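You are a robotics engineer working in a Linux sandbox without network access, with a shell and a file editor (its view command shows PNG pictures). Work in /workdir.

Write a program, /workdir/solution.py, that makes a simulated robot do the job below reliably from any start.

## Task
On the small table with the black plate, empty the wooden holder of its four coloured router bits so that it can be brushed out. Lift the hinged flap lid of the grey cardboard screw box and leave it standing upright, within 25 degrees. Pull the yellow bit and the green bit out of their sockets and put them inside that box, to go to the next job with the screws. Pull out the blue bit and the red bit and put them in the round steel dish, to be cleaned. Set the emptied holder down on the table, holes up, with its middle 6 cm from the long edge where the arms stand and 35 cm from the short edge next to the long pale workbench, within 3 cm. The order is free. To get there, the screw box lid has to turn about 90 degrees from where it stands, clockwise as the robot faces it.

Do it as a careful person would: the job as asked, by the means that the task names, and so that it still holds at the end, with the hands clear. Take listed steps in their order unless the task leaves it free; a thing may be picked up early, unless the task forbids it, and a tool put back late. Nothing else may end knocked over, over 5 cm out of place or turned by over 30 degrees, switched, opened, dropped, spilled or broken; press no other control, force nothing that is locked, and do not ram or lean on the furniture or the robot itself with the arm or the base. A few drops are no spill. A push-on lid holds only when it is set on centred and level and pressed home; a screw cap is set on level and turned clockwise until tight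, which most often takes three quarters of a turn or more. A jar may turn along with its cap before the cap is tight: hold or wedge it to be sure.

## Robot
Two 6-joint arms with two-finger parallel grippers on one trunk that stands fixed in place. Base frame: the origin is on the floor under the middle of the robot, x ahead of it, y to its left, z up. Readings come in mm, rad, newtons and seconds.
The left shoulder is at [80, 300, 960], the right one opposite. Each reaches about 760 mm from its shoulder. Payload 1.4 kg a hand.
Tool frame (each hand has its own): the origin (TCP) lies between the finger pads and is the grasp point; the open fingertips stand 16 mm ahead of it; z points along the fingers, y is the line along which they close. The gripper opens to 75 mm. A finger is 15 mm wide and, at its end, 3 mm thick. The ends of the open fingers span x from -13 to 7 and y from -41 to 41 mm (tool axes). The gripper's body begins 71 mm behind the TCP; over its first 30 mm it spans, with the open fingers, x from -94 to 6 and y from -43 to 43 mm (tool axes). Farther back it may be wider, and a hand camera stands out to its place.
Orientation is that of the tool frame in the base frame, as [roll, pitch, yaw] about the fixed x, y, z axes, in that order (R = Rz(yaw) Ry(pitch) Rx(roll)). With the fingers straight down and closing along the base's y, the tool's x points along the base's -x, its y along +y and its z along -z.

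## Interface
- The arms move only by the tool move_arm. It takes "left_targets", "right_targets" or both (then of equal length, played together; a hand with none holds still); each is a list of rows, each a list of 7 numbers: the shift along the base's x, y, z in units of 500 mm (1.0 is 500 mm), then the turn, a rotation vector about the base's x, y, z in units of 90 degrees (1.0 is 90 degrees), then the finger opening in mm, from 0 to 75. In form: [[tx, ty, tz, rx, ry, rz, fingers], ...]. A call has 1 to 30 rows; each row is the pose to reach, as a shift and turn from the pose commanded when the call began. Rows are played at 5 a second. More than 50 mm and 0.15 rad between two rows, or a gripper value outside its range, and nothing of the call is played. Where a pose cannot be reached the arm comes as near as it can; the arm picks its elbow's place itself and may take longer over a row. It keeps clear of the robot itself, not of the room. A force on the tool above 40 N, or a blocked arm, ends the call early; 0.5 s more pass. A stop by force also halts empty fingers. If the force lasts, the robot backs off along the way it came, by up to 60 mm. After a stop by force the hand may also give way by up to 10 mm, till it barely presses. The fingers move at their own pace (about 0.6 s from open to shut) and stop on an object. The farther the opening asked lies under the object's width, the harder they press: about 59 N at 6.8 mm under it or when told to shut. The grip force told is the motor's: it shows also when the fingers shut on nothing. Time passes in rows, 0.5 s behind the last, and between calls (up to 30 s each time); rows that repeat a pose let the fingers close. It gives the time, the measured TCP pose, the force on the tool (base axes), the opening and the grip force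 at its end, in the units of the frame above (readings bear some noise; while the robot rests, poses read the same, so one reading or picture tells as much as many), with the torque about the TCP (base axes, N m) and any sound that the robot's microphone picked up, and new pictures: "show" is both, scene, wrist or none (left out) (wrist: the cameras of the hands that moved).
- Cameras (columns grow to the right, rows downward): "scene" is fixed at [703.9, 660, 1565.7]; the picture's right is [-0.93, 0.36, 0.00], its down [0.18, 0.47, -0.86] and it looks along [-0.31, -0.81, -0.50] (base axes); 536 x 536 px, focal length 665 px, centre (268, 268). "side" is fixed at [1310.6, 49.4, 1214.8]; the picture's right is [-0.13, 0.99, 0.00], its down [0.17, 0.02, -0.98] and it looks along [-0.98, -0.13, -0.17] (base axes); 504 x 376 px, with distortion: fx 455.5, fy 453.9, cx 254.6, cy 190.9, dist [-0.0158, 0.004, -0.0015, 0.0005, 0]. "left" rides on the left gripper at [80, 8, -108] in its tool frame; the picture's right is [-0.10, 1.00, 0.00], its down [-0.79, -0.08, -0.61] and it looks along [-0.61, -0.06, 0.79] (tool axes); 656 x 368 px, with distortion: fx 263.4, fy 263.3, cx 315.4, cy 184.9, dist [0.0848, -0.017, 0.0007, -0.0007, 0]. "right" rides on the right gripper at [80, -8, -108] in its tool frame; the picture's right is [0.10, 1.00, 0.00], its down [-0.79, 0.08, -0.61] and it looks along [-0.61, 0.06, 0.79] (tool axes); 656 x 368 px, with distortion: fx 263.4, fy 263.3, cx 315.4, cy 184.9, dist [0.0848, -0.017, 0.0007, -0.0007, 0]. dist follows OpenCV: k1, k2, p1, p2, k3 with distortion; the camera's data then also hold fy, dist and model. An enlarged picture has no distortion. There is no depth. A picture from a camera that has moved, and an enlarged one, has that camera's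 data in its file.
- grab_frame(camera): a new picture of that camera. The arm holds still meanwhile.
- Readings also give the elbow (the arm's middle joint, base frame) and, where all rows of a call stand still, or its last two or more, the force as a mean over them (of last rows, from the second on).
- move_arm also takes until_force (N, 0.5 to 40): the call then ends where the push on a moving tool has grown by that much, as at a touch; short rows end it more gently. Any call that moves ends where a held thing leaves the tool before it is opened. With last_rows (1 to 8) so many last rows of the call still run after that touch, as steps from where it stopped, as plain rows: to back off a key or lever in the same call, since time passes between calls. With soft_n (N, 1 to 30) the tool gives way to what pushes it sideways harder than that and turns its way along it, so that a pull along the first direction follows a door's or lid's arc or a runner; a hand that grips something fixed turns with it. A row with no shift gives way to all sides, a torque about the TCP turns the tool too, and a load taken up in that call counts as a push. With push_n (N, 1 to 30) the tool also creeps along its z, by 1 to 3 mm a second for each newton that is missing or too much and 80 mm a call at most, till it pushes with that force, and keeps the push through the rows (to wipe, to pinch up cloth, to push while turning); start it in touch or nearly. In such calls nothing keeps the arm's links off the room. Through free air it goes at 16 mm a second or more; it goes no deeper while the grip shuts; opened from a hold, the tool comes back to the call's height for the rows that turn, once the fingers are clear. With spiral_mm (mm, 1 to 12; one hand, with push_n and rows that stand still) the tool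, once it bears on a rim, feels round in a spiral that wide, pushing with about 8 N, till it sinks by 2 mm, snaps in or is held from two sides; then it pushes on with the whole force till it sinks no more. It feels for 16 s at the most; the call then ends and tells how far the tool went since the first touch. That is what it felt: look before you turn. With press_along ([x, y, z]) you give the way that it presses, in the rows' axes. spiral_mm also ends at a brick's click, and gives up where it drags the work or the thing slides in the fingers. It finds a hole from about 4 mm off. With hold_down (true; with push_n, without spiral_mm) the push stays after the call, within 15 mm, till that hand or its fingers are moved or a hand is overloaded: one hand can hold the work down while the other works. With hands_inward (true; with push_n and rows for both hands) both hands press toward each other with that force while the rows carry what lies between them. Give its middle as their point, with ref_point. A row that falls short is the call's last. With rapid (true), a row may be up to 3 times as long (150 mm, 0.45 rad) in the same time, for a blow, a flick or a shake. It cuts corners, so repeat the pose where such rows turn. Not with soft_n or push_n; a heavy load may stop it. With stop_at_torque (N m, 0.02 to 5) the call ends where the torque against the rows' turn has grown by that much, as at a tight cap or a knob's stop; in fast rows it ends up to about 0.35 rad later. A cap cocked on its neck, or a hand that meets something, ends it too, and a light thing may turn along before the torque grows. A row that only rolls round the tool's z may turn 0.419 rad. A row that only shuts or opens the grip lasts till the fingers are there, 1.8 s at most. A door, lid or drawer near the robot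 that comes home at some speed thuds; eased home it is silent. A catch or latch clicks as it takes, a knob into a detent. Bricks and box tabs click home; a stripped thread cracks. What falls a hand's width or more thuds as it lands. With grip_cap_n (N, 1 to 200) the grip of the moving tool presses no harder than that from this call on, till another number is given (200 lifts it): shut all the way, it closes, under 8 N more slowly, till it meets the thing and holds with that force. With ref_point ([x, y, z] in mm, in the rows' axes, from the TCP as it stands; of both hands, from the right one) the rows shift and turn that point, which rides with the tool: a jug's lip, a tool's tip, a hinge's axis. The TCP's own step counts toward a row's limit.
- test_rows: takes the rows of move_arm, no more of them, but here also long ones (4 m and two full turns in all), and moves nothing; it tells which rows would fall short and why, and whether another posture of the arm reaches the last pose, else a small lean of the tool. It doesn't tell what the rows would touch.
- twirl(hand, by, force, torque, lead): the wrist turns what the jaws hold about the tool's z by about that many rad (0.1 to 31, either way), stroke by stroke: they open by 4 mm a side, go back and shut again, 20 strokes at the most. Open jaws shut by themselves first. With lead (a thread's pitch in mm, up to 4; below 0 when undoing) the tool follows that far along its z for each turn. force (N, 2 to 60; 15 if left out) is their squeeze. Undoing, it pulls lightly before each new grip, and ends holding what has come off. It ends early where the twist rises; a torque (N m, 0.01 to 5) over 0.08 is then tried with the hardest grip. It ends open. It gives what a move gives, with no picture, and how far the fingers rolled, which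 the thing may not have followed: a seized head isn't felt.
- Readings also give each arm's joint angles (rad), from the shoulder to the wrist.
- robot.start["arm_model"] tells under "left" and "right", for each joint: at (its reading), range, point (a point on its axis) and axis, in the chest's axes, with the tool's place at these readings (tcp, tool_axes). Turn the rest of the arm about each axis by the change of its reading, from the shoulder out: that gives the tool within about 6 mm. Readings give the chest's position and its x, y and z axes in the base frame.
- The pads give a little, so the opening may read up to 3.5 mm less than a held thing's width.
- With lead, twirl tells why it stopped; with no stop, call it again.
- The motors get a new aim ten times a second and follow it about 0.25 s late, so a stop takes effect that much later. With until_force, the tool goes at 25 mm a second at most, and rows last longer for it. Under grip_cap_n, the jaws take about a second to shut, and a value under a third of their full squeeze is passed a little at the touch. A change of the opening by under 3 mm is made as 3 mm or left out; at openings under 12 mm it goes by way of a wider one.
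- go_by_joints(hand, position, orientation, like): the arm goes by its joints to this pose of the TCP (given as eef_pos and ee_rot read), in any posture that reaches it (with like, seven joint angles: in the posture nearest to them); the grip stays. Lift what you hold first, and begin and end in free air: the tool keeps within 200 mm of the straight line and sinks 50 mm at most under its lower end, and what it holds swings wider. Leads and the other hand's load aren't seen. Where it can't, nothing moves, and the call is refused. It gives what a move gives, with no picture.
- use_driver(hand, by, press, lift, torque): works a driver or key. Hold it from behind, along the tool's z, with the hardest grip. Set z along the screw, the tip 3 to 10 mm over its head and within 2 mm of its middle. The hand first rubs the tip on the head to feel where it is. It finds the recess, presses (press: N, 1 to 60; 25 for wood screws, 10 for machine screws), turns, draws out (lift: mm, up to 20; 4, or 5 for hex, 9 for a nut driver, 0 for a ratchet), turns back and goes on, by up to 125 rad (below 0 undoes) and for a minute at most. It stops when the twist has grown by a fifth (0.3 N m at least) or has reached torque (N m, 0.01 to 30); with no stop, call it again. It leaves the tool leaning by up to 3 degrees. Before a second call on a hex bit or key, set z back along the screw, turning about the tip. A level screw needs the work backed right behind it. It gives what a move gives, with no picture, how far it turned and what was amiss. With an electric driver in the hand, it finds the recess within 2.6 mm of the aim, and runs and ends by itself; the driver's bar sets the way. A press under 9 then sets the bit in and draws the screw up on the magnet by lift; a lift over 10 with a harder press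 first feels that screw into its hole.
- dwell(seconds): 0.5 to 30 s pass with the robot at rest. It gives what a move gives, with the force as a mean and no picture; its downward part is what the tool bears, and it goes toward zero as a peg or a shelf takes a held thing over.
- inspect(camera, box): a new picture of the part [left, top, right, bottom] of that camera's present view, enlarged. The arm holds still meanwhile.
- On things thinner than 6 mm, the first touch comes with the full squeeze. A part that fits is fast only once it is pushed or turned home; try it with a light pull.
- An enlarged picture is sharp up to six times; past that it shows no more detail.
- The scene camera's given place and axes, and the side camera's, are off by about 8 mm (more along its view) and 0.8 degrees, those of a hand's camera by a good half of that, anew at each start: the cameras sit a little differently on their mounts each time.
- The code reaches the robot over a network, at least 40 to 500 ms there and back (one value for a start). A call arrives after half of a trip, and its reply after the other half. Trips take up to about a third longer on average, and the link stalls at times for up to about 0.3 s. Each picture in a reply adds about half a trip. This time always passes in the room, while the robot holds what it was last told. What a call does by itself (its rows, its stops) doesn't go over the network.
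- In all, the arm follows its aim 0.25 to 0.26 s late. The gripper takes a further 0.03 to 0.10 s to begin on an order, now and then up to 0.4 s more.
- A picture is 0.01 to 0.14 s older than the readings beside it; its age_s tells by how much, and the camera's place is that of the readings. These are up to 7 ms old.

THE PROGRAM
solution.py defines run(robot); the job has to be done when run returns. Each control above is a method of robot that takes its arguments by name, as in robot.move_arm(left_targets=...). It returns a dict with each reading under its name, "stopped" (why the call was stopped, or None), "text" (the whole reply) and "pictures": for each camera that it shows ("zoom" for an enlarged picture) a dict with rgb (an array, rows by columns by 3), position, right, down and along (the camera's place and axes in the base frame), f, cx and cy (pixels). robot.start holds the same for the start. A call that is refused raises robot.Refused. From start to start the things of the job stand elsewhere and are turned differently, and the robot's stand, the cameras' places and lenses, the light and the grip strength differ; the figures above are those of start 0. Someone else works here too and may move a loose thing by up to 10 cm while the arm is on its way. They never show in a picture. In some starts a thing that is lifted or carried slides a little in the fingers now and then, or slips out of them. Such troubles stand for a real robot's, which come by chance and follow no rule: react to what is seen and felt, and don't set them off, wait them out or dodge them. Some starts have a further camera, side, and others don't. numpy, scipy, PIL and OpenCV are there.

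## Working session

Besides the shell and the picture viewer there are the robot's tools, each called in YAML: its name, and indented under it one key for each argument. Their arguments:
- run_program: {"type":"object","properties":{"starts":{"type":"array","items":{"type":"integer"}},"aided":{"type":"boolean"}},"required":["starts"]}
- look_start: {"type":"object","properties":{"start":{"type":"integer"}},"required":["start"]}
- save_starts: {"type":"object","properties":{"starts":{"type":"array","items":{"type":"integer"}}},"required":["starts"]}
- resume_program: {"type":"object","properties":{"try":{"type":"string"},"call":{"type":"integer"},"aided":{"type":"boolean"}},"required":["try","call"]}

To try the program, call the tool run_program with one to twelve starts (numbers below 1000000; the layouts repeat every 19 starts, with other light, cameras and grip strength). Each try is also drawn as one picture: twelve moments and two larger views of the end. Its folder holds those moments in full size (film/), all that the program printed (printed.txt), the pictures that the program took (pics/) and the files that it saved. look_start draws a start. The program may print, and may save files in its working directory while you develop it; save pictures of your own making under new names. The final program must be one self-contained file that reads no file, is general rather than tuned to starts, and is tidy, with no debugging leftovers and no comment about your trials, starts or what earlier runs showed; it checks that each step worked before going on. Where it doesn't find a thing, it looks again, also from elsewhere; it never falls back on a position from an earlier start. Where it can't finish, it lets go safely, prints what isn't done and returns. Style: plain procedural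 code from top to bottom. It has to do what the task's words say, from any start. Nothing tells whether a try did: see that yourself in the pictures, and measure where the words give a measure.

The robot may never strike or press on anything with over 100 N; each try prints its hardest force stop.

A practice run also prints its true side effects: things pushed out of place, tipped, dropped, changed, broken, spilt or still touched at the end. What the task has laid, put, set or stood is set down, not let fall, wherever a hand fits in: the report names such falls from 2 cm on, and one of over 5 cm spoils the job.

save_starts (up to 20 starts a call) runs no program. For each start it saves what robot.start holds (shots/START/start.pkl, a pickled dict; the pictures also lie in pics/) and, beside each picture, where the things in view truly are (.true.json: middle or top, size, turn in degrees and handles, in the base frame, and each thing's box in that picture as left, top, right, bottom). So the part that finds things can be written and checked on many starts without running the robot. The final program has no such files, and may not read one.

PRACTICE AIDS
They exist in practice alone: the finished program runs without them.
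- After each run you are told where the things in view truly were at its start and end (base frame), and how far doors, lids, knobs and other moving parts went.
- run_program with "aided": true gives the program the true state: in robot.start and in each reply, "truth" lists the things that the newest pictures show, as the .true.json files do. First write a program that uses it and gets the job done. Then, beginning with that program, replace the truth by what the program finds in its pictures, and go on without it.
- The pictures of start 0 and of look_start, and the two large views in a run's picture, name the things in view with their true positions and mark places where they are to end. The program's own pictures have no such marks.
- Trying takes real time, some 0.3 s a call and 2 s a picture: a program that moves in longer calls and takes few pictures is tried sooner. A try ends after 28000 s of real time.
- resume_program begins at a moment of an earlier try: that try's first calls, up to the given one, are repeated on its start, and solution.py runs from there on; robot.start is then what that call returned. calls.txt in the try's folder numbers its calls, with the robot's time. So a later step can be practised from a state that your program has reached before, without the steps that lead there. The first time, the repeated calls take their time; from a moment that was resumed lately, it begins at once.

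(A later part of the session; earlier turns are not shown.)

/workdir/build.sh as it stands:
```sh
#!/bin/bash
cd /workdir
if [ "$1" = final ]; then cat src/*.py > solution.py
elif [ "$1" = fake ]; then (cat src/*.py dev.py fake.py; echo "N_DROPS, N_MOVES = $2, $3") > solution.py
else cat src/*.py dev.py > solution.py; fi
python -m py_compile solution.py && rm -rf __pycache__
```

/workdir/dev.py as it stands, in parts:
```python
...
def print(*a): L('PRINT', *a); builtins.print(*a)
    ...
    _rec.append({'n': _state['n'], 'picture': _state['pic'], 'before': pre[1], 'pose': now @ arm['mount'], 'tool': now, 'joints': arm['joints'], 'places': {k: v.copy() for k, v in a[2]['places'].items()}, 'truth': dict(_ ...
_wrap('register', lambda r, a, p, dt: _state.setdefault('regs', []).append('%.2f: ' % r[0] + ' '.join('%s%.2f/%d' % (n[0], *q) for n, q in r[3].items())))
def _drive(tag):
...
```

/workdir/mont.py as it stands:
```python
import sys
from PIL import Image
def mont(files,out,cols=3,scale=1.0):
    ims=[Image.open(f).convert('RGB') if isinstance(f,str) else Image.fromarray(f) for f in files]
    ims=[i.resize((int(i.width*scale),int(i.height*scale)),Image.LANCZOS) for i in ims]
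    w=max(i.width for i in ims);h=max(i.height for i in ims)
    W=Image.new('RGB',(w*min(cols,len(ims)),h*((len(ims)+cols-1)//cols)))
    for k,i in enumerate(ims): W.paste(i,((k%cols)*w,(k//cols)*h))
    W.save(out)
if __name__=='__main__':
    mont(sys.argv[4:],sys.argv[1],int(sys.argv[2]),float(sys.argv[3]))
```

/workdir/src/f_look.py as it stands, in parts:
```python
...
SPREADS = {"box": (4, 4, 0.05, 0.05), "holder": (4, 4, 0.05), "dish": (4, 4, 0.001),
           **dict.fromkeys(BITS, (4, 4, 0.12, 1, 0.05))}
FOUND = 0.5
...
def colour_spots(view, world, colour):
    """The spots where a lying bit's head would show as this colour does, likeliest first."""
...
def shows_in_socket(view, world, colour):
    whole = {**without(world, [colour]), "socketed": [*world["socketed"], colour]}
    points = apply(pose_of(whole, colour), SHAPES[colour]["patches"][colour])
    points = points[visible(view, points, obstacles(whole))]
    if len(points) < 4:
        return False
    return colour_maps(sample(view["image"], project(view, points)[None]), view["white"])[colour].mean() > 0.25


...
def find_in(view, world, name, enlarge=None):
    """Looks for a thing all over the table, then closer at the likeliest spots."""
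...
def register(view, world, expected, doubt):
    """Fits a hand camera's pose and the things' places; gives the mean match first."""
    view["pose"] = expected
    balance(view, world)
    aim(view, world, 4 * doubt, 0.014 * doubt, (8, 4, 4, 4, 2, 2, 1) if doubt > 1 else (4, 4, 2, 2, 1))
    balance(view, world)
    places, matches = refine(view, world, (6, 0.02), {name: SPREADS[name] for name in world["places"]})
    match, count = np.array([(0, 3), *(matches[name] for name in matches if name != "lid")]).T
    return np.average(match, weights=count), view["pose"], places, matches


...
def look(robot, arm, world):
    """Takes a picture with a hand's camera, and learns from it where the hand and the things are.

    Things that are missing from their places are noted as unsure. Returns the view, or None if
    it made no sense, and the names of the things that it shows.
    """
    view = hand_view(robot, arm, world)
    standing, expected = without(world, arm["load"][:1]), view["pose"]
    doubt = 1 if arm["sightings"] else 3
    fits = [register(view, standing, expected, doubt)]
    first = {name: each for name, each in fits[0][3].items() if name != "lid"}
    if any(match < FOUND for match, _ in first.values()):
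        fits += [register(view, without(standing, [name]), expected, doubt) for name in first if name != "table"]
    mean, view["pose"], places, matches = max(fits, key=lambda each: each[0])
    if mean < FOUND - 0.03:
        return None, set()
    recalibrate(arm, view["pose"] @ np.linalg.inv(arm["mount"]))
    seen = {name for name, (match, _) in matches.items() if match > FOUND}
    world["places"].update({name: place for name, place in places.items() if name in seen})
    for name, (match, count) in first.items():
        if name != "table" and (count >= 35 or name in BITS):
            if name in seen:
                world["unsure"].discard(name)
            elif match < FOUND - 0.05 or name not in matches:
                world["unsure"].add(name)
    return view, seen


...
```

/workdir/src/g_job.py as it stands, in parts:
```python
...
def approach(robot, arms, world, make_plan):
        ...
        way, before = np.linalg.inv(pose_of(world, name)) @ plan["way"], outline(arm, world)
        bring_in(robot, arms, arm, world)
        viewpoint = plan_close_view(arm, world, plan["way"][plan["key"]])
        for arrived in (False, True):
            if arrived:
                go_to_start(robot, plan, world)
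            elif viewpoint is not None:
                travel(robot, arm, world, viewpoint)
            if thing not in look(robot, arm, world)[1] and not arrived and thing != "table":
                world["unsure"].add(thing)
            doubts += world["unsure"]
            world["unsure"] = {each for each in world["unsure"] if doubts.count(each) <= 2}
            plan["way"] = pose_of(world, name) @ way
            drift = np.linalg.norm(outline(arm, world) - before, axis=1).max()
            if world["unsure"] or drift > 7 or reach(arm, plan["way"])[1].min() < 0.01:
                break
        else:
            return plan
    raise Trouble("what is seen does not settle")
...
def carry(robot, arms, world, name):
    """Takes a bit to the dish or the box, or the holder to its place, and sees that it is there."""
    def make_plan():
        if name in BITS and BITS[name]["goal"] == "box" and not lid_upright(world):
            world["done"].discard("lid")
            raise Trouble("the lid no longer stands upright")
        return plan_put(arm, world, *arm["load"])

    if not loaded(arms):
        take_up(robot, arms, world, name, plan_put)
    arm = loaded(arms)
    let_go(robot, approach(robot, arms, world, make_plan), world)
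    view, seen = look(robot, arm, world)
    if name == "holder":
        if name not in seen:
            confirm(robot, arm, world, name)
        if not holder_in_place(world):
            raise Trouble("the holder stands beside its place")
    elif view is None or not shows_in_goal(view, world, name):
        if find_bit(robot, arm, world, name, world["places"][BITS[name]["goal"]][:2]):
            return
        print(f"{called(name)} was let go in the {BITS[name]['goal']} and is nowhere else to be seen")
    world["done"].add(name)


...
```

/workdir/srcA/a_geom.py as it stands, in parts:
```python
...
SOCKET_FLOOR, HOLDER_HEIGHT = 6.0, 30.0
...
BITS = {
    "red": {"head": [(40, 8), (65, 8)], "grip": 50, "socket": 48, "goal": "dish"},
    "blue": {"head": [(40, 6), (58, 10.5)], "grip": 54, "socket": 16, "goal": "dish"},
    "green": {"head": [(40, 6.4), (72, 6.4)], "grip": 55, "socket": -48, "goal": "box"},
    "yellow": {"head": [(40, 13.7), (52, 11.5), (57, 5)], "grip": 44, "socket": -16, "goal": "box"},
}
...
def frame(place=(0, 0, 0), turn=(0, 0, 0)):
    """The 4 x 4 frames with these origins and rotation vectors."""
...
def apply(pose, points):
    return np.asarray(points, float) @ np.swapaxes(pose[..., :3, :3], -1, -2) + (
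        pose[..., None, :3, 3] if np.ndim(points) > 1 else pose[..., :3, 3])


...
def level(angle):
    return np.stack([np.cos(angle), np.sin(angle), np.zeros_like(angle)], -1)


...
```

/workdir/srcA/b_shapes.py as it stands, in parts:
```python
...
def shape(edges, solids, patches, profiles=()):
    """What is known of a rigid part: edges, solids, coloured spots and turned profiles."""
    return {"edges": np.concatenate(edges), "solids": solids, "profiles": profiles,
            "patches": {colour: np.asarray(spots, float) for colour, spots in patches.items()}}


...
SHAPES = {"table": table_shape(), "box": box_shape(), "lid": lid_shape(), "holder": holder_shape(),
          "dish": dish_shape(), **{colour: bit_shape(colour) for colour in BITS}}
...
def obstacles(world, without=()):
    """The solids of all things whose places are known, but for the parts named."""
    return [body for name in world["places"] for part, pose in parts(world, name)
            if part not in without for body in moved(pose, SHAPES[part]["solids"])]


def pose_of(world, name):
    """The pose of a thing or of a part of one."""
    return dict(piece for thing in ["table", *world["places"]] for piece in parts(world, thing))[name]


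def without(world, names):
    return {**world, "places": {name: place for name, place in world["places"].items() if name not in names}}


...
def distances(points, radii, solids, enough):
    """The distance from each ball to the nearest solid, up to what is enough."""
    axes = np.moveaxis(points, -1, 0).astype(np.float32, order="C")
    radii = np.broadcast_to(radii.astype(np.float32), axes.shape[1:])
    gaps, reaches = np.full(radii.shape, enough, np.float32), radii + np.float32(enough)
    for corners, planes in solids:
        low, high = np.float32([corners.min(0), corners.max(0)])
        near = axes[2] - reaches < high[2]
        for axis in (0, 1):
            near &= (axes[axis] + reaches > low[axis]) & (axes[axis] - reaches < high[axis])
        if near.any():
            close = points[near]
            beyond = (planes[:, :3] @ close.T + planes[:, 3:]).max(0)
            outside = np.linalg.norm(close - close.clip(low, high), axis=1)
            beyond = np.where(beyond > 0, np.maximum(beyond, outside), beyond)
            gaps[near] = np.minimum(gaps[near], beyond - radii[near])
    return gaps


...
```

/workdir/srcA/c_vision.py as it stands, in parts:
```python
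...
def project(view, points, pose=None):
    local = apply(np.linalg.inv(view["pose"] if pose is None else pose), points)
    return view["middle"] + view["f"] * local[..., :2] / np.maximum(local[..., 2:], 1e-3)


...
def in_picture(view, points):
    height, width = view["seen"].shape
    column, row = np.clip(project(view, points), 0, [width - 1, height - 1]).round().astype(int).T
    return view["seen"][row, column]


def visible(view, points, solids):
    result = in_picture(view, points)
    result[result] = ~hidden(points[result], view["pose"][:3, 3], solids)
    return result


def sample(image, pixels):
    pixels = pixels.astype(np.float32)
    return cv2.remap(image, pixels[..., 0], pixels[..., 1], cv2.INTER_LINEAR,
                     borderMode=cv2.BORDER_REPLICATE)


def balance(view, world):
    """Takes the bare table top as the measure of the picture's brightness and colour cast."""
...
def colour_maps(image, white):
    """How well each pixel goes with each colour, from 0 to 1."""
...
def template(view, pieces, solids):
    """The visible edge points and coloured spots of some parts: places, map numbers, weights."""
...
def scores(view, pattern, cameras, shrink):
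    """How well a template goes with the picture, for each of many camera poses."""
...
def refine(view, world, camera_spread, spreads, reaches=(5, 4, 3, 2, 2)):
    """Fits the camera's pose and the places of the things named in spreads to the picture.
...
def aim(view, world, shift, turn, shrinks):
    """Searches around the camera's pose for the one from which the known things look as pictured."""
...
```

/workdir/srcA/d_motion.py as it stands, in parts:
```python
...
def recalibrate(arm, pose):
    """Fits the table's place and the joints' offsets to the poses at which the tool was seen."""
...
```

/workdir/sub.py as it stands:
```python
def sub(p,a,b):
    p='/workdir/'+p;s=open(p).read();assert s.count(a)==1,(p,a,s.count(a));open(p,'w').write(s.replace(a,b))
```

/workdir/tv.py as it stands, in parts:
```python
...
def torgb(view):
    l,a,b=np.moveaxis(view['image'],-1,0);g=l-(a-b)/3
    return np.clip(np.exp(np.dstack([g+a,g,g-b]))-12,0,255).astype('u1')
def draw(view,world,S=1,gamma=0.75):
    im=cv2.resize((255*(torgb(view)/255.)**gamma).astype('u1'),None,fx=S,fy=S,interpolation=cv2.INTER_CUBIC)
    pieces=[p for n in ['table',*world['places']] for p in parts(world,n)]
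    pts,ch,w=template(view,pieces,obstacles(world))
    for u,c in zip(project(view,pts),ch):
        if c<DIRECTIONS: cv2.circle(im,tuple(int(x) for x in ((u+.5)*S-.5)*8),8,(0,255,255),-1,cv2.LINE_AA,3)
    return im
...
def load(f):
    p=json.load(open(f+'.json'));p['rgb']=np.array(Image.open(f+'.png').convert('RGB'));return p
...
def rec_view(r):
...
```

```bash
cd /workdir && cat > t31.py <<'E'
from tv import *
R=pickle.load(open('runs/017_start5/rec.pkl','rb'))
ims=[]
for r in R:
    if r['n'] in (34,37,144,150,159,177):
        v,w,arm=rec_view(r)
        w=dict(w,places=r['places'])
        print(r['n'],{k:x for k,x in r['places'].items() if k in BITS}, w['socketed'])
        im=draw(v,w,3,0.6)
        c=project(v,np.array([150,150 if r['n']>50 else 190,15.]))*3
        x,y=int(np.clip(c[0]-300,0,im.shape[1]-600)),int(np.clip(c[1]-220,0,im.shape[0]-440))
        ims.append(im[y:y+440,x:x+600])
Image.fromarray(np.vstack([np.hstack(ims[:3]),np.hstack(ims[3:6])])).save('pics/t31.png')
E
python t31.py
```

```text
34 {} ['blue', 'green', 'yellow']
37 {} ['blue', 'green', 'yellow', 'red']
144 {'red': array([248.99, 248.02,  -0.93,   7.8 ,   1.5 ])} []
150 {'red': array([248.73, 247.1 ,  -0.91,   7.86,   1.49]), 'yellow': array([173.13, 127.48,   3.09,  12.47,   1.39])} []
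159 {'red': array([249.4 , 247.52,  -0.95,   7.98,   1.49]), 'yellow': array([173.34, 128.18,   3.07,  12.48,   1.38])} []
177 {'red': array([248.89, 246.92,  -0.92,   8.16,   1.48])} []
```

View /workdir/pics/t31.png

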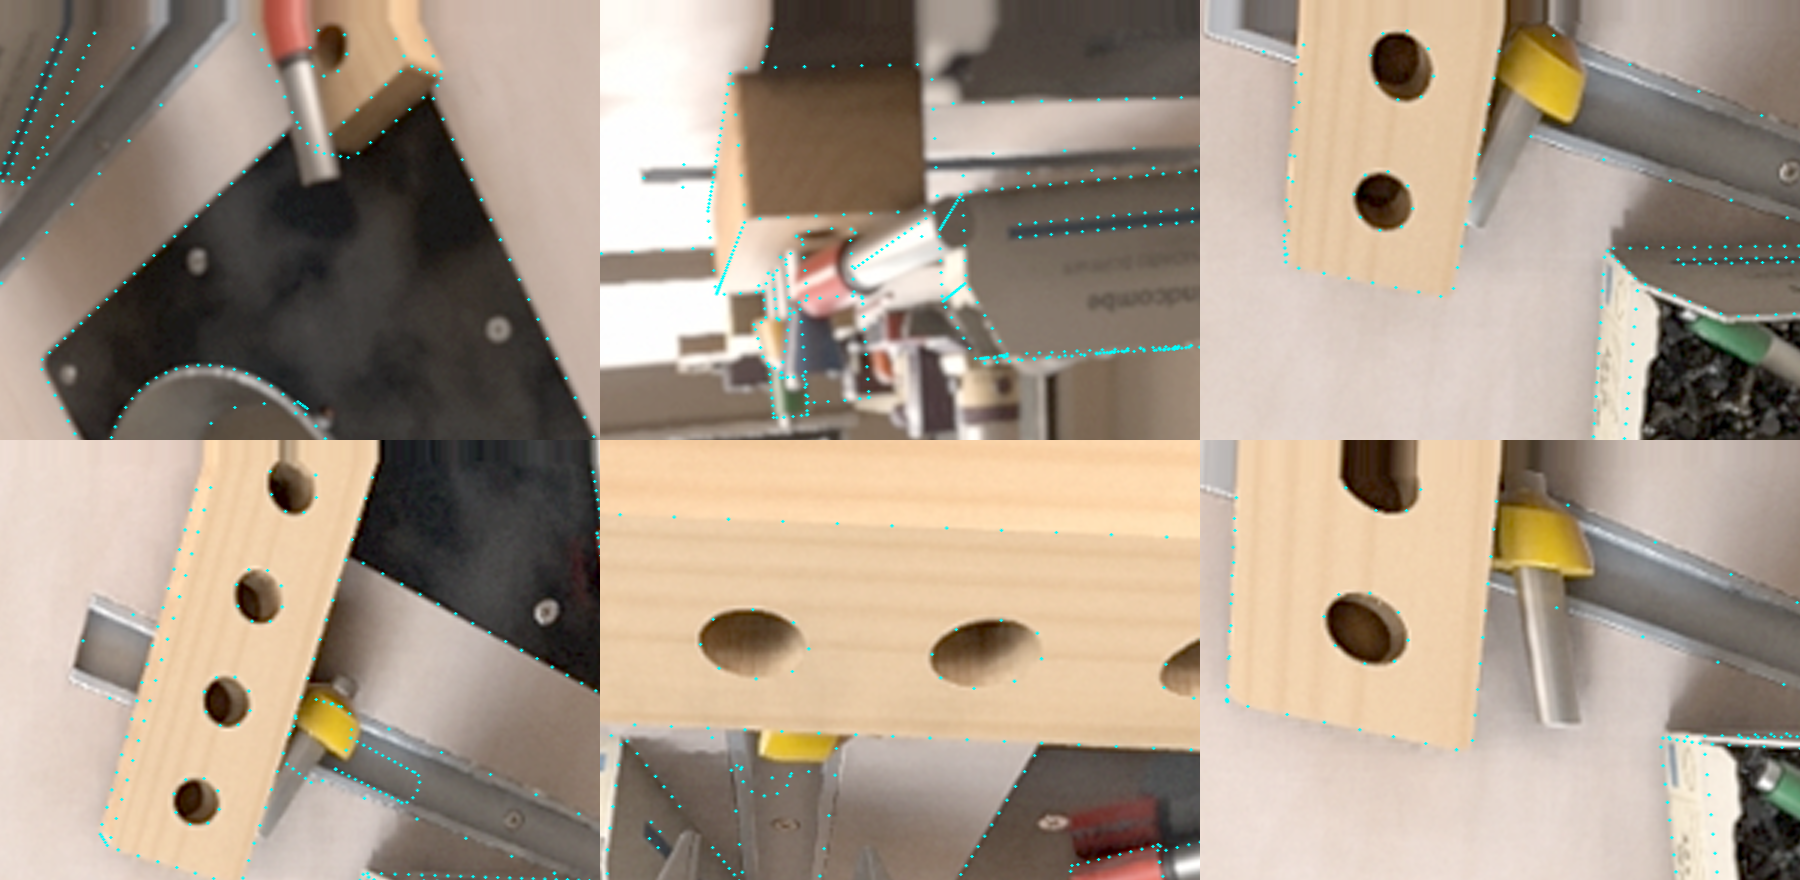

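```bash
cd /workdir && cat > t32.py <<'E'
from tv import *
R=pickle.load(open('runs/017_start5/rec.pkl','rb'))
_adopt=adopt
def adopt(world,name,fits):
    for m,p in sorted(fits,key=lambda e:-e[0])[:5]: print('    %.2f'%m,p)
    return _adopt(world,name,fits)
for r in R:
    if r['n'] in (144,148,150,171,173,177,181,195,216):
        v,w,arm=rec_view(r)
        w=dict(w,places={k:x for k,x in r['places'].items() if k!='yellow'})
        t=r['truth']['yellow']
        print(r['n'],'true',np.array(t['centre'])-r['O'],t['yaw'],t['tilt'],colour_spots(v,w,'yellow'))
        find_in(v,w,'yellow')
E
python t32.py
```

```text
144 true [160. 118.   9.] 167.0 83 [[168. 132.   9.]
 [448. 168.   9.]]
148 true [160. 118.   9.] 167.0 83 [[168. 136.   9.]]
150 true [160. 118.   9.] 167.0 83 [[168. 136.   9.]]
171 true [164. 112.   6.] -166.0 89 [[164. 132.   9.]]
173 true [164. 112.   6.] -166.0 89 [[164. 132.   9.]]
177 true [164. 112.   6.] -166.0 89 [[160. 128.   9.]]
181 true [164. 112.   6.] -166.0 89 [[164. 132.   9.]]
195 true [164. 112.   6.] -166.0 89 [[164. 128.   9.]]
216 true [162. 114.   6.] -159.0 89 [[160. 132.   9.]]
```

```bash
cd /workdir && sed -i 's/^for r in R:/import tv; tv.adopt=adopt\nfor r in R:/' t32.py && python t32.py
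```

```text
144 true [160. 118.   9.] 167.0 83 [[168. 132.   9.]
 [448. 168.   9.]]
    0.55 [179.55 137.86   3.15  14.34   1.75]
    0.51 [159.31 119.36   1.42  14.36   1.76]
    0.49 [175.01 135.75   2.86  12.5    1.38]
    0.47 [157.98 126.09   1.21  20.48   2.5 ]
    0.47 [174.86 137.95   2.99  20.46   2.49]
148 true [160. 118.   9.] 167.0 83 [[168. 136.   9.]]
    0.53 [162.42 121.31   1.45  14.35   1.75]
    0.51 [173.43 128.     3.08  12.48   1.38]
    0.49 [168.83 149.71  -1.56  14.43   1.76]
    0.43 [171.   148.32  -1.93  14.35   1.76]
    0.42 [177.88 136.83   2.8   20.44   2.48]
150 true [160. 118.   9.] 167.0 83 [[168. 136.   9.]]
    0.53 [165.03 149.45  -1.24  14.38   1.75]
    0.53 [169.09 148.79  -1.65  14.42   1.76]
    0.43 [169.35 142.27  -1.84  12.46   1.38]
    0.42 [175.16 147.23  -1.96  14.41   1.75]
    0.41 [162.7  144.15  -0.89  20.43   2.49]
171 true [164. 112.   6.] -166.0 89 [[164. 132.   9.]]
    0.42 [168.4  115.77   1.62  12.47   1.39]
    0.41 [172.91 134.8    3.02  20.42   2.48]
    0.40 [173.13 131.1    3.13  14.35   1.75]
    0.36 [172.67 136.44  -2.93  20.43   2.49]
    0.29 [172.59 139.32  -2.23  14.36   1.76]
173 true [164. 112.   6.] -166.0 89 [[164. 132.   9.]]
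    0.46 [162.06 112.3    1.41  14.37   1.75]
    0.42 [175.29 133.44   2.97  20.46   2.48]
    0.41 [176.38 136.32   2.95  14.31   1.75]
    0.39 [175.86 137.48  -2.94  20.48   2.48]
    0.36 [171.57 144.19  -1.44  14.36   1.75]
177 true [164. 112.   6.] -166.0 89 [[160. 128.   9.]]
    0.59 [173.08 134.03   3.11  14.42   1.76]
    0.56 [169.95 134.44  -3.08  12.52   1.38]
    0.56 [155.98 116.6    1.64  12.48   1.38]
    0.49 [155.11 111.66   1.58  14.38   1.75]
    0.45 [169.   128.51   2.91  12.48   1.38]
181 true [164. 112.   6.] -166.0 89 [[164. 132.   9.]]
    0.48 [166.64 115.63   1.74  14.33   1.76]
    0.48 [174.05 125.79   3.15  14.35   1.75]
    0.47 [166.77 116.67   1.69  12.51   1.38]
    0.44 [162.35 117.97   1.34  12.47   1.38]
    0.44 [177.15 131.83   2.89  20.51   2.49]
195 true [164. 112.   6.] -166.0 89 [[164. 128.   9.]]
    0.58 [169.92 134.44  -3.07  12.53   1.38]
    0.58 [156.5  117.28   1.61  12.5    1.38]
    0.53 [156.24 116.06   1.54  14.37   1.76]
    0.53 [173.2  134.46   3.1   14.37   1.75]
    0.42 [169.51 129.21   2.94  12.51   1.38]
216 true [162. 114.   6.] -159.0 89 [[160. 132.   9.]]
    0.50 [159.1  116.82   1.94  14.4    1.75]
    0.44 [173.19 131.3    2.78  20.47   2.5 ]
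    0.41 [170.15 127.76  -3.04  14.32   1.76]
    0.38 [173.83 134.84  -2.56  20.45   2.49]
    0.38 [173.86 133.63   3.1   20.47   2.49]
```

```bash
cd /workdir && cat t29.py; cat t28.py | head -40; cat sub.py; ls runs | tr '\n' ' '
```

```text
import sys,glob,pickle
SRC=sys.argv[1]
exec(open('tv.py').read().replace("'src/*.py'","SRC+'/*.py'"))
rng=np.random.default_rng(2);R=[]
for d in sorted(glob.glob('runs/01[45]_start*')):
    if 'start55' not in d: R+=[(d[5:],r) for r in pickle.load(open(d+'/rec.pkl','rb'))]
R=[R[i] for i in rng.permutation(len(R))[:int(sys.argv[2])]];out=[]
class Rb:
    def grab_frame(s,camera): return {'pictures':r['picture']}
_reg=register
def register(*a):
    x=_reg(*a);regs.append(x);return x
for run,r in R:
    arm,w=pickle.loads(r['before']);w['unsure']=set();regs=[]
    v,seen=look(Rb(),arm,w)
    err=np.linalg.norm((v['pose']-r['pose'])[:3,3]) if v else -1
    out.append((run,r['n'],v is not None,seen,w['unsure'],err,regs[0][3]))
pickle.dump(out,open('/tmp/lk_%s.pkl'%SRC,'wb'))
print(SRC,'failed',sum(not o[2] for o in out),'unsure',[(o[0][9:],o[1],*o[4]) for o in out if o[4]])
print('seen',{n:sum(n in o[3] for o in out) for n in ('table','box','lid','holder','dish')},'err',np.percentile([o[5] for o in out],[50,90,99,100]))
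for n in ('table','box','lid','holder','dish'):
    m=np.array([o[6][n] for o in out if n in o[6]]);print(n,len(m),np.percentile(m[:,0],[1,5,25,50]).round(2),np.percentile(m[:,1],[5,25,50]).round())
import sys,glob,pickle
SRC=sys.argv[1]
exec(open('tv.py').read().replace("'src/*.py'","SRC+'/*.py'"))
rng=np.random.default_rng(1);R=[]
for d in sorted(glob.glob('runs/01[3456]_start*')):
    for r in pickle.load(open(d+'/rec.pkl','rb')):
        if r['ok'] and r['tool'][2,3]>130 and 'box' in r['truth']:
            ray=r['pose'][:3,:3]@[0,-0.3,1];aimed=(r['pose'][:3,3]+ray*(30-r['pose'][2,3])/ray[2])[:2]
            if 25<np.hypot(*(np.array(r['truth']['box']['centre'])-r['O'])[:2]-aimed)<115 and ray[2]<-0.8: R.append((d[5:],r,aimed))
R=[R[i] for i in rng.permutation(len(R))[:int(sys.argv[2])]];out=[];n='box'
for run,r,aimed in R:
    v,w,arm=rec_view(r);w['unsure']=set();true=w['places'][n].copy()
    w['places'][n]=np.array([*aimed,true[2]+rng.uniform(-.4,.4),true[3]])
    def adopt(world,name,fits):
        good=lambda p:np.hypot(*(p-true)[:2])<10 and np.cos(p-true)[2:].min()>0.98
        out.append((run,r['n'],true[3],max([m for m,p in fits if good(p)],default=0),max([m for m,p in fits if not good(p)],default=0)));return False
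    FOUND=2;find_in(v,w,n);FOUND=0.5
pickle.dump(out,open('/tmp/ff_%s.pkl'%SRC,'wb'))
for up in (0,1):
    o=np.array([x[3:] for x in out if (x[2]>0.5)==up])
    print(SRC,'lid up' if up else 'shut',len(o),'true',np.percentile(o[:,0],[10,25,50,90]).round(2),'false',np.percentile(o[:,1],[50,75,90,100]).round(2),'wrong',((o[:,1]>0.5)&(o[:,1]>o[:,0])).sum(),'right',((o[:,0]>0.5)&(o[:,0]>o[:,1])).sum())
print([(x[0],x[1],round(x[3],2),round(x[4],2)) for x in out if x[4]>0.5 and x[4]>x[3]])
def sub(p,a,b):
    p='/workdir/'+p;s=open(p).read();assert s.count(a)==1,(p,a,s.count(a));open(p,'w').write(s.replace(a,b))
002_start2 003_start2 004_start28 004_start3 006_start4 007_start0 007_start1 007_start15 007_start3 007_start8 008_start0 008_start1 008_start3 008_start8 009_start14 009_start15 009_start3 009_start8 010_start14 011_start14 012_start14 013_start14 013_start15 013_start9 014_start20 014_start21 014_start23 014_start24 014_start25 014_start26 014_start29 014_start30 015_start38 015_start41 015_start46 015_start50 015_start51 015_start54 015_start55 015_start56 016_start0 016_start12 016_start17 016_start2 016_start4 016_start7 017_start0 017_start13 017_start16 017_start3 017_start5 017_start8 
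```

```bash
cd /workdir && cp -r src src_v5 && python - <<'E'
from sub import sub
sub('src/f_look.py','''    """Fits a hand camera's pose and the things' places; gives the mean match first."""
    view["pose"] = expected
    balance(view, world)
    aim(view, world, 4 * doubt, 0.014 * doubt, (8, 4, 4, 4, 2, 2, 1) if doubt > 1 else (4, 4, 2, 2, 1))
    balance(view, world)
    places, matches = refine(view, world, (6, 0.02), {name: SPREADS[name] for name in world["places"]})
    match, count = np.array([(0, 3), *(matches[name] for name in matches if name != "lid")]).T
    return np.average(match, weights=count), view["pose"], places, matches
''','''    """Fits a hand camera's pose to the things: their mean match, that pose, and each one's match."""
    view["pose"] = expected
    balance(view, world)
    aim(view, world, 4 * doubt, 0.014 * doubt, (8, 4, 4, 4, 2, 2, 1) if doubt > 1 else (4, 4, 2, 2, 1))
    balance(view, world)
    matches = refine(view, world, (6, 0.02), {name: SPREADS[name] for name in world["places"]})[1]
    matches.pop("lid", None)
    match, count = np.array([(0, 3), *matches.values()]).T
    return np.average(match, weights=count), view["pose"], matches
''')
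sub('src/f_look.py','''    first = {name: each for name, each in fits[0][3].items() if name != "lid"}
    if any(match < FOUND for match, _ in first.values()):
        fits += [register(view, without(standing, [name]), expected, doubt) for name in first if name != "table"]
    mean, view["pose"], places, matches = max(fits, key=lambda each: each[0])
    if mean < FOUND - 0.03:
        return None, set()
    recalibrate(arm, view["pose"] @ np.linalg.inv(arm["mount"]))
    seen = {name for name, (match, _) in matches.items() if match > FOUND}
    world["places"].update({name: place for name, place in places.items() if name in seen})
    for name, (match, count) in first.items():
        if name != "table" and (count >= 35 or name in BITS):
            if name in seen:
                world["unsure"].discard(name)
            elif match < FOUND - 0.05 or name not in matches:
                world["unsure"].add(name)
    return view, seen
''','''    if any(match < FOUND for match, _ in fits[0][2].values()):
        fits += [register(view, without(standing, [name]), expected, doubt)
                 for name in standing["places"] if name in fits[0][2]]
    mean, view["pose"], _ = max(fits, key=lambda each: each[0])
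    if mean < FOUND - 0.03:
        return None, set()
    balance(view, standing)
    places, matches = refine(view, standing, (0.5, 0.002), {name: SPREADS[name] for name in standing["places"]})
    recalibrate(arm, view["pose"] @ np.linalg.inv(arm["mount"]))
    for name in places.keys() & matches.keys():
        match, count = matches[name]
        telling = count >= 35 or name in BITS
        if match > FOUND:
            world["places"][name] = places[name]
            if telling:
                world["unsure"].discard(name)
        elif telling and match < FOUND - 0.06:
            world["unsure"].add(name)
    return view, {name for name, (match, _) in matches.items() if match > FOUND}
''')
sub('dev.py',"for n, q in r[3].items()","for n, q in r[2].items()")
E
cat > t33.py <<'E'
import sys,glob,pickle
SRC=sys.argv[1]
exec(open('tv.py').read().replace("'src/*.py'","SRC+'/*.py'"))
rng=np.random.default_rng(2);R=[]
for d in sorted(glob.glob('runs/01[45]_start*'))+['runs/017_start8','runs/017_start16']:
    if 'start55' not in d: R+=[(d[5:],r) for r in pickle.load(open(d+'/rec.pkl','rb')) if r['n']>13 and r['ok']]
R=[R[i] for i in rng.permutation(len(R))[:int(sys.argv[2])]];out=[];mv=[]
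class Rb:
    def grab_frame(s,camera): return {'pictures':r['picture']}
for run,r in R:
    arm,w=pickle.loads(r['before']);w['unsure']=set()
    v,seen=look(Rb(),arm,w)
    err=np.linalg.norm((v['pose']-r['pose'])[:3,3]) if v else -1
    out.append((run,r['n'],v is not None,seen,w['unsure'],err))
    arm,w=pickle.loads(r['before']);w['unsure']=set()
    n=rng.choice(['box','holder','dish']);d=rng.uniform(15,100)*level(np.array(rng.uniform(0,6.3)))[:2];turn=rng.uniform(-.2,.2)
    if n in seen and n in w['places']:
        w['places'][n][:2]+=d;w['places'][n][2]+=turn
        v,s2=look(Rb(),arm,w)
        mv.append((run,r['n'],n,np.hypot(*d),v is not None,n in s2,n in w['unsure'],len(w['unsure']-{n}),np.linalg.norm((v['pose']-r['pose'])[:3,3]) if v else -1,np.hypot(*(w['places'][n]-r['places'][n])[:2])))
print(SRC,'failed',sum(not o[2] for o in out),'unsure',[(o[0][9:],o[1],*o[4]) for o in out if o[4]])
print('seen',{n:sum(n in o[3] for o in out) for n in ('table','box','lid','holder','dish')},'err',np.percentile([o[5] for o in out],[50,90,99,100]))
print('moved',len(mv),'lookfail',sum(not m[4] for m in mv),'flagged',sum(m[6] for m in mv),'other flagged',sum(m[7]>0 for m in mv),'seen ok',sum(m[5] and m[9]<5 for m in mv),'seen wrong',[(m[0][9:],m[1],m[2],round(m[3]),round(m[8]),round(m[9])) for m in mv if m[5] and m[9]>=5],'bad pose',[(m[0][9:],m[1],m[2],round(m[3]),round(m[8])) for m in mv if m[8]>8])
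E
(OMP_NUM_THREADS=1 python t33.py src_v5 260 > o1.txt 2>&1 &  OMP_NUM_THREADS=1 python t33.py src 260 > o2.txt 2>&1; wait); cat o1.txt o2.txt | sed 's/np.str_//g'
```

```text
src_v5 failed 0 unsure [('8', 57, 'box'), ('54', 22, 'box'), ('21', 44, 'box'), ('46', 22, 'box'), ('23', 78, 'dish'), ('50', 61, 'holder'), ('8', 39, 'box'), ('16', 39, 'box'), ('23', 99, 'box'), ('46', 44, 'box'), ('8', 32, 'box'), ('8', 77, 'box'), ('8', 17, 'box'), ('8', 73, 'box'), ('16', 25, 'box')]
seen {'table': 249, 'box': 154, 'lid': 103, 'holder': 147, 'dish': 178} err [0.16 0.98 3.06 5.27]
moved 161 lookfail 12 flagged 131 other flagged 2 seen ok 0 seen wrong [('50', 61, ('box'), 25, 13, 24)] bad pose [('50', 61, ('box'), 25, 13), ('38', 14, ('holder'), 81, 10)]
src failed 0 unsure [('46', 22, 'box'), ('16', 39, 'box'), ('8', 17, 'box'), ('16', 25, 'box')]
seen {'table': 249, 'box': 154, 'lid': 102, 'holder': 147, 'dish': 178} err [0.17 0.97 3.06 5.27]
moved 161 lookfail 12 flagged 131 other flagged 1 seen ok 0 seen wrong [('50', 61, ('box'), 25, 13, 24)] bad pose [('50', 61, ('box'), 25, 13), ('38', 14, ('holder'), 81, 10)]
```

```bash
cd /workdir && python - <<'E'
from sub import sub
sub('src/g_job.py','''            if thing not in look(robot, arm, world)[1] and not arrived and thing != "table":
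                world["unsure"].add(thing)
''','''            view, seen = look(robot, arm, world)
            if thing not in {*seen, "table"} and (view is None or not arrived):
                world["unsure"].add(thing)
''')
E
cat > t34.py <<'E'
import sys,glob,pickle
exec(open('tv.py').read())
rng=np.random.default_rng(2);R=[]
for d in sorted(glob.glob('runs/01[4567]_start*')):
    for r in pickle.load(open(d+'/rec.pkl','rb')):
        ray=r['pose'][:3,:3]@[0,-0.3,1]
        if r['ok'] and r['tool'][2,3]>130 and ray[2]<-0.7 and 'holder' in r['places'] and pickle.loads(r['before'])[1]['socketed']: R.append((d[5:],r))
print(len(R))
R=[R[i] for i in rng.permutation(len(R))[:int(sys.argv[1])]];out=[]
def adopt(world,name,fits):
    global best;best=max([m for m,p in fits],default=0);return False
for run,r in R:
    v,w,arm=rec_view(r)
    for c in list(w['socketed']):
        if r['truth'][c]['tilt']>10: continue
        points = apply(pose_of(w, c), SHAPES[c]["patches"][c]);points = points[visible(v, points, obstacles(w))]
        if len(points)<4: continue
        col=colour_maps(sample(v["image"], project(v, points)[None]), v["white"])[c].mean()
        pat=template(v,[(c,pose_of(w,c))],obstacles(w));sc=scores(v,pat,v['pose'][None],1)[0]
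        w2=dict(w,socketed=[x for x in w['socketed'] if x!=c],places=dict(w['places']))
        find_in(v,w2,c)
        out.append((c,col,sc,best))
for c in BITS:
    o=np.array([x[1:] for x in out if x[0]==c]);print(c,len(o),'colour',np.percentile(o[:,0],[0,5,25,50]).round(2),'score',np.percentile(o[:,1],[0,5,25,50]).round(2),'false lying',np.percentile(o[:,2],[50,75,90,100]).round(2))
r=[r for r in pickle.load(open('runs/017_start5/rec.pkl','rb')) if r['n']in(32,34,40,46)]
for r in r:
    v,w,arm=rec_view(r);c='red';w['socketed']=list(BITS)
    points = apply(pose_of(w, c), SHAPES[c]["patches"][c]);points = points[visible(v, points, obstacles(w))]
    col=colour_maps(sample(v["image"], project(v, points)[None]), v["white"])[c].mean() if len(points) else 0
    pat=template(v,[(c,pose_of(w,c))],obstacles(w));sc=scores(v,pat,v['pose'][None],1)[0]
    w['socketed'].remove(c);find_in(v,w,c);print(r['n'],len(points),col,sc,best)
E
python t34.py 45
```

```text
198
red 5 colour [0.32 0.39 0.66 0.67] score [0.32 0.34 0.43 0.48] false lying [0.52 0.53 0.55 0.57]
blue 13 colour [0.   0.   0.   0.11] score [0.12 0.14 0.16 0.2 ] false lying [0.51 0.52 0.54 0.61]
green 22 colour [0.05 0.05 0.22 0.31] score [0.13 0.16 0.21 0.25] false lying [0.4  0.45 0.53 0.59]
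yellow 29 colour [0.41 0.43 0.52 0.69] score [0.23 0.32 0.4  0.45] false lying [0.47 0.52 0.55 0.58]
32 6 0.3835547 0.21649063 0.5988397503574487
34 6 0.3963182 0.23729077 0.5943480886592023
40 12 0.23891504 0.13352522 0.42021697392230783
46 9 0.22222222 0.14482184 0.6368132648418371
```

```bash
cd /workdir && cat > t35.py <<'E'
import sys,glob,pickle
exec(open('tv.py').read())
rng=np.random.default_rng(3);R=[]
for d in sorted(glob.glob('runs/01[4567]_start*')):
    for r in pickle.load(open(d+'/rec.pkl','rb')):
        ray=r['pose'][:3,:3]@[0,-0.3,1]
        if r['ok'] and r['tool'][2,3]>130 and ray[2]<-0.7 and 'holder' in r['places'] and 'blue' in pickle.loads(r['before'])[1]['socketed']: R.append((d[5:],r))
ims=[]
for i in rng.permutation(len(R)):
    run,r=R[i];v,w,arm=rec_view(r);w['places']=r['places']
    p=apply(pose_of(w,'holder'),[[0,-60,50],[0,60,50],[0,0,40]])
    if not in_picture(v,p).all(): continue
    c=project(v,p[2]).astype(int);im=np.pad(torgb(v),[(60,60),(80,80),(0,0)])[c[1]:c[1]+120,c[0]:c[0]+160]
    im=cv2.resize(im,None,fx=2.5,fy=2.5,interpolation=cv2.INTER_CUBIC);txt=''
    for col in w['socketed']:
        points = apply(pose_of(w, col), SHAPES[col]["patches"][col]);points = points[visible(v, points, obstacles(w))]
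        txt+='%s%d:%.2f '%(col[0],len(points),colour_maps(sample(v["image"], project(v, points)[None]), v["white"])[col].mean() if len(points) else 0)
    cv2.putText(im,txt,(2,14),0,0.5,(0,255,255),1);ims.append(im)
    if len(ims)==12: break
print(len(ims));ims+=[0*ims[0]]*(12-len(ims))
Image.fromarray(np.vstack([np.hstack(ims[i:i+4]) for i in (0,4,8)])).save('pics/t35.png')
E
python t35.py
```

```text
12
```

View /workdir/pics/t35.png

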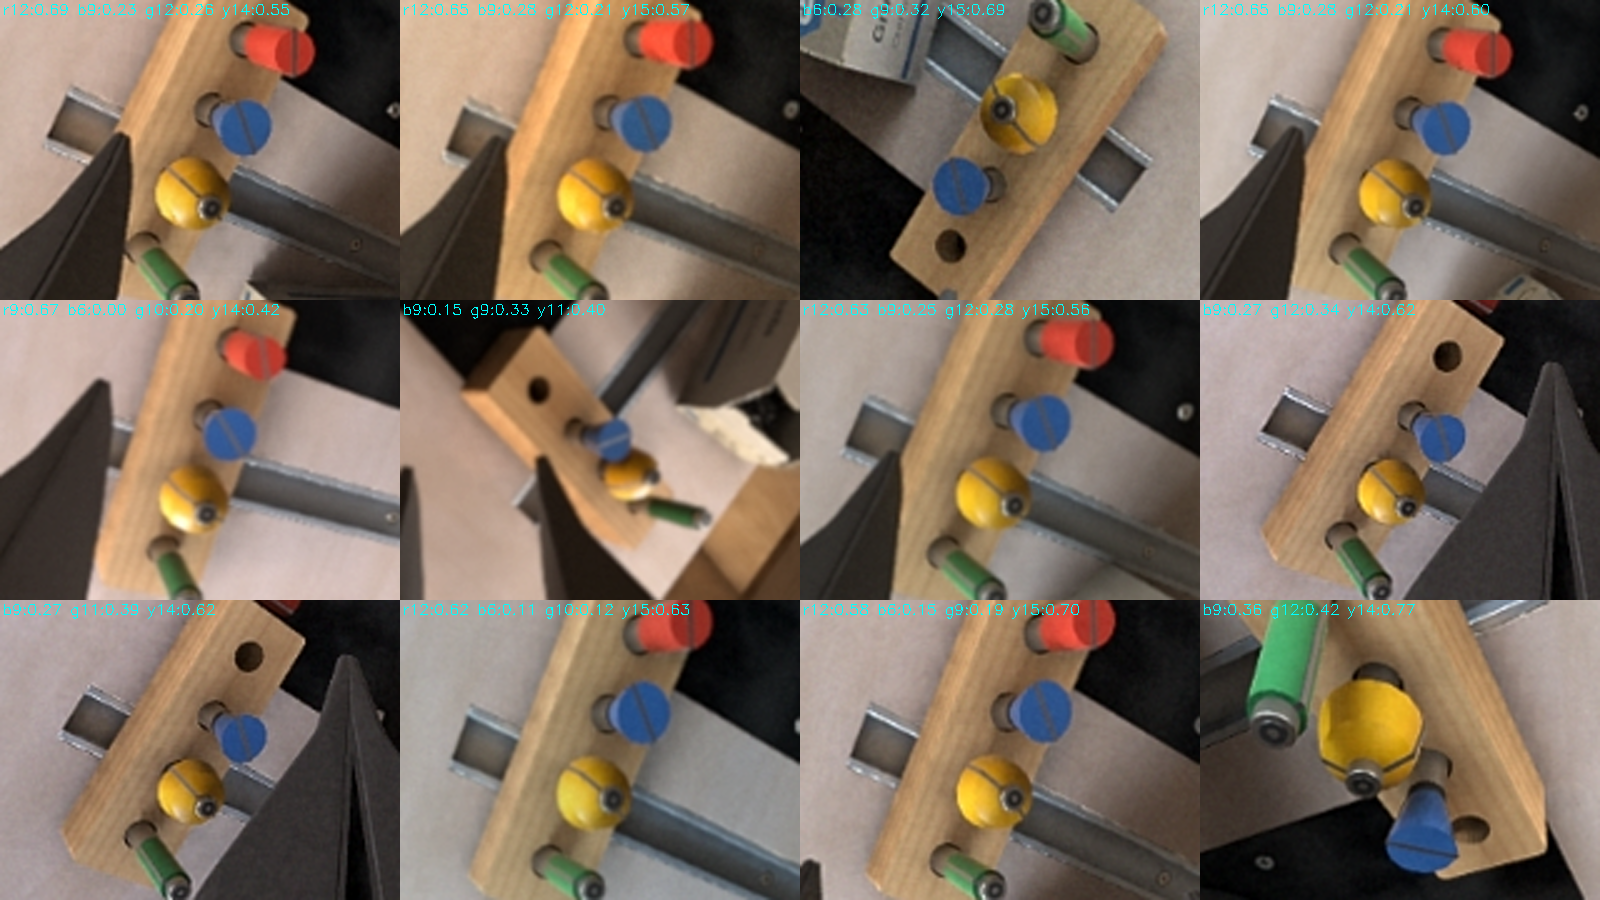

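```bash
cd /workdir && python - <<'E'
from sub import sub
sub('src/f_look.py','''    whole = {**without(world, [colour]), "socketed": [*world["socketed"], colour]}
    points = apply(pose_of(whole, colour), SHAPES[colour]["patches"][colour])
    points = points[visible(view, points, obstacles(whole))]
    if len(points) < 4:
        return False
    return colour_maps(sample(view["image"], project(view, points)[None]), view["white"])[colour].mean() > 0.25
''','''    """Whether a bit's colour fills the outline that its head would have in its socket."""
    head = SHAPES[colour]["solids"][1][0]
    socket = pose_of(world, "holder") @ frame([0, BITS[colour]["socket"], SOCKET_FLOOR])
    points = apply(socket, 0.6 * head + 0.4 * head.mean(0))
    points = points[visible(view, points, obstacles(world, [colour]))]
    if len(points) < len(head) * 0.7:
        return False
    return colour_maps(sample(view["image"], project(view, points)[None]), view["white"])[colour].mean() > 0.5
''')
E
cat > t34.py <<'E'
import sys,glob,pickle
exec(open('tv.py').read())
rng=np.random.default_rng(2);R=[]
def val(v,w,colour):
    head = SHAPES[colour]["solids"][1][0]
    socket = pose_of(w, "holder") @ frame([0, BITS[colour]["socket"], SOCKET_FLOOR])
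    points = apply(socket, 0.6 * head + 0.4 * head.mean(0))
    points = points[visible(v, points, obstacles(w, [colour]))]
    if len(points) < len(head) * 0.7: return None
    return colour_maps(sample(v["image"], project(v, points)[None]), v["white"])[colour].mean()
out=[]
for d in sorted(glob.glob('runs/01[4567]_start*')):
    for r in pickle.load(open(d+'/rec.pkl','rb')):
        ray=r['pose'][:3,:3]@[0,-0.3,1]
        if r['ok'] and r['tool'][2,3]>130 and ray[2]<-0.7 and 'holder' in r['places']:
            v,w,arm=rec_view(r);w['places']=r['places']
            if arm['load'][:1]==('holder',): continue
            for c in BITS:
                t=r['truth'].get(c);x=val(v,w,c)
                if t and x is not None:
                    sock=apply(pose_of(w,'holder'),[0,BITS[c]['socket'],35]);out.append((c,t['tilt']<10 and np.linalg.norm(np.array(t['centre'])-r['O']-sock)<15,x,d[5:],r['n']))
for c in BITS:
    for s in (1,0):
        o=np.array([x[2] for x in out if x[0]==c and x[1]==s]);print(c,s,len(o),np.percentile(o,[0,5,25,50,95,100]).round(2))
print([x for x in out if not x[1] and x[2]>0.2]);print([x for x in out if x[1] and x[2]<0.5])
E
python t34.py | sed 's/np.float32//g; s/np.True_/T/g; s/np.False_/F/g' | cut -c1-1500
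```

```text
red 1 32 [0.98 1.   1.   1.   1.   1.  ]
red 0 142 [0.   0.   0.   0.   0.02 0.12]
blue 1 61 [0.48 0.75 0.98 1.   1.   1.  ]
blue 0 140 [0. 0. 0. 0. 0. 0.]
green 1 87 [0.04 0.27 0.59 0.63 0.84 0.99]
green 0 135 [0. 0. 0. 0. 0. 0.]
yellow 1 116 [0.34 0.39 0.45 0.49 0.68 0.74]
yellow 0 90 [0.   0.   0.   0.   0.03 0.1 ]
[]
[('yellow', T, (0.42537484), '014_start20', 16), ('green', T, (0.43757066), '014_start23', 16), ('yellow', T, (0.48562485), '014_start23', 16), ('yellow', T, (0.4228871), '014_start23', 29), ('green', T, (0.1663387), '014_start23', 60), ('green', T, (0.41208816), '014_start26', 12), ('yellow', T, (0.47079182), '014_start26', 12), ('yellow', T, (0.46193898), '014_start26', 64), ('yellow', T, (0.4357242), '014_start29', 10), ('green', T, (0.04168647), '014_start29', 63), ('yellow', T, (0.46196917), '014_start29', 71), ('yellow', T, (0.4354384), '014_start30', 10), ('green', T, (0.23470776), '014_start30', 12), ('yellow', T, (0.48246098), '014_start30', 12), ('green', T, (0.38212863), '014_start30', 66), ('yellow', T, (0.42848262), '014_start30', 66), ('yellow', T, (0.48503992), '015_start38', 10), ('green', T, (0.47772256), '015_start38', 12), ('yellow', T, (0.485212), '015_start41', 13), ('green', T, (0.49657527), '015_start41', 15), ('yellow', T, (0.4613091), '015_start46', 25), ('yellow', T, (0.44886506), '015_start50', 10), ('green', T, (0.28008196), '015_start50', 61), ('yellow', T, (0.4778621), '015_start50', 63), ('yellow', T, (0.39851418), '015_start54', 10), ('yellow', T, (0.48478243), '015_start54', 116), ('yellow', T, (0.46668497), '015_start55', 47), ('green', T, (0.264455), '015_start55', 57), ('yellow', T, (0.38249004), '016_start0', 10), ('green', T, (0.3746008), '016_start0', 12), ('yellow', T, (0.41797814), '016_start0', 47),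 ('yellow', T, (0.4622134), '016_sta
```

```bash
cd /workdir && sed -i 's/view\["white"\])\[colour\].mean() > 0.5$/view["white"])[colour].mean() > 0.25/' src/f_look.py && grep -n 'mean() > 0' src/f_look.py && ./build.sh fake 1 2
```

```text
62:    return colour_maps(sample(view["image"], project(view, points)[None]), view["white"])[colour].mean() > 0.25
```

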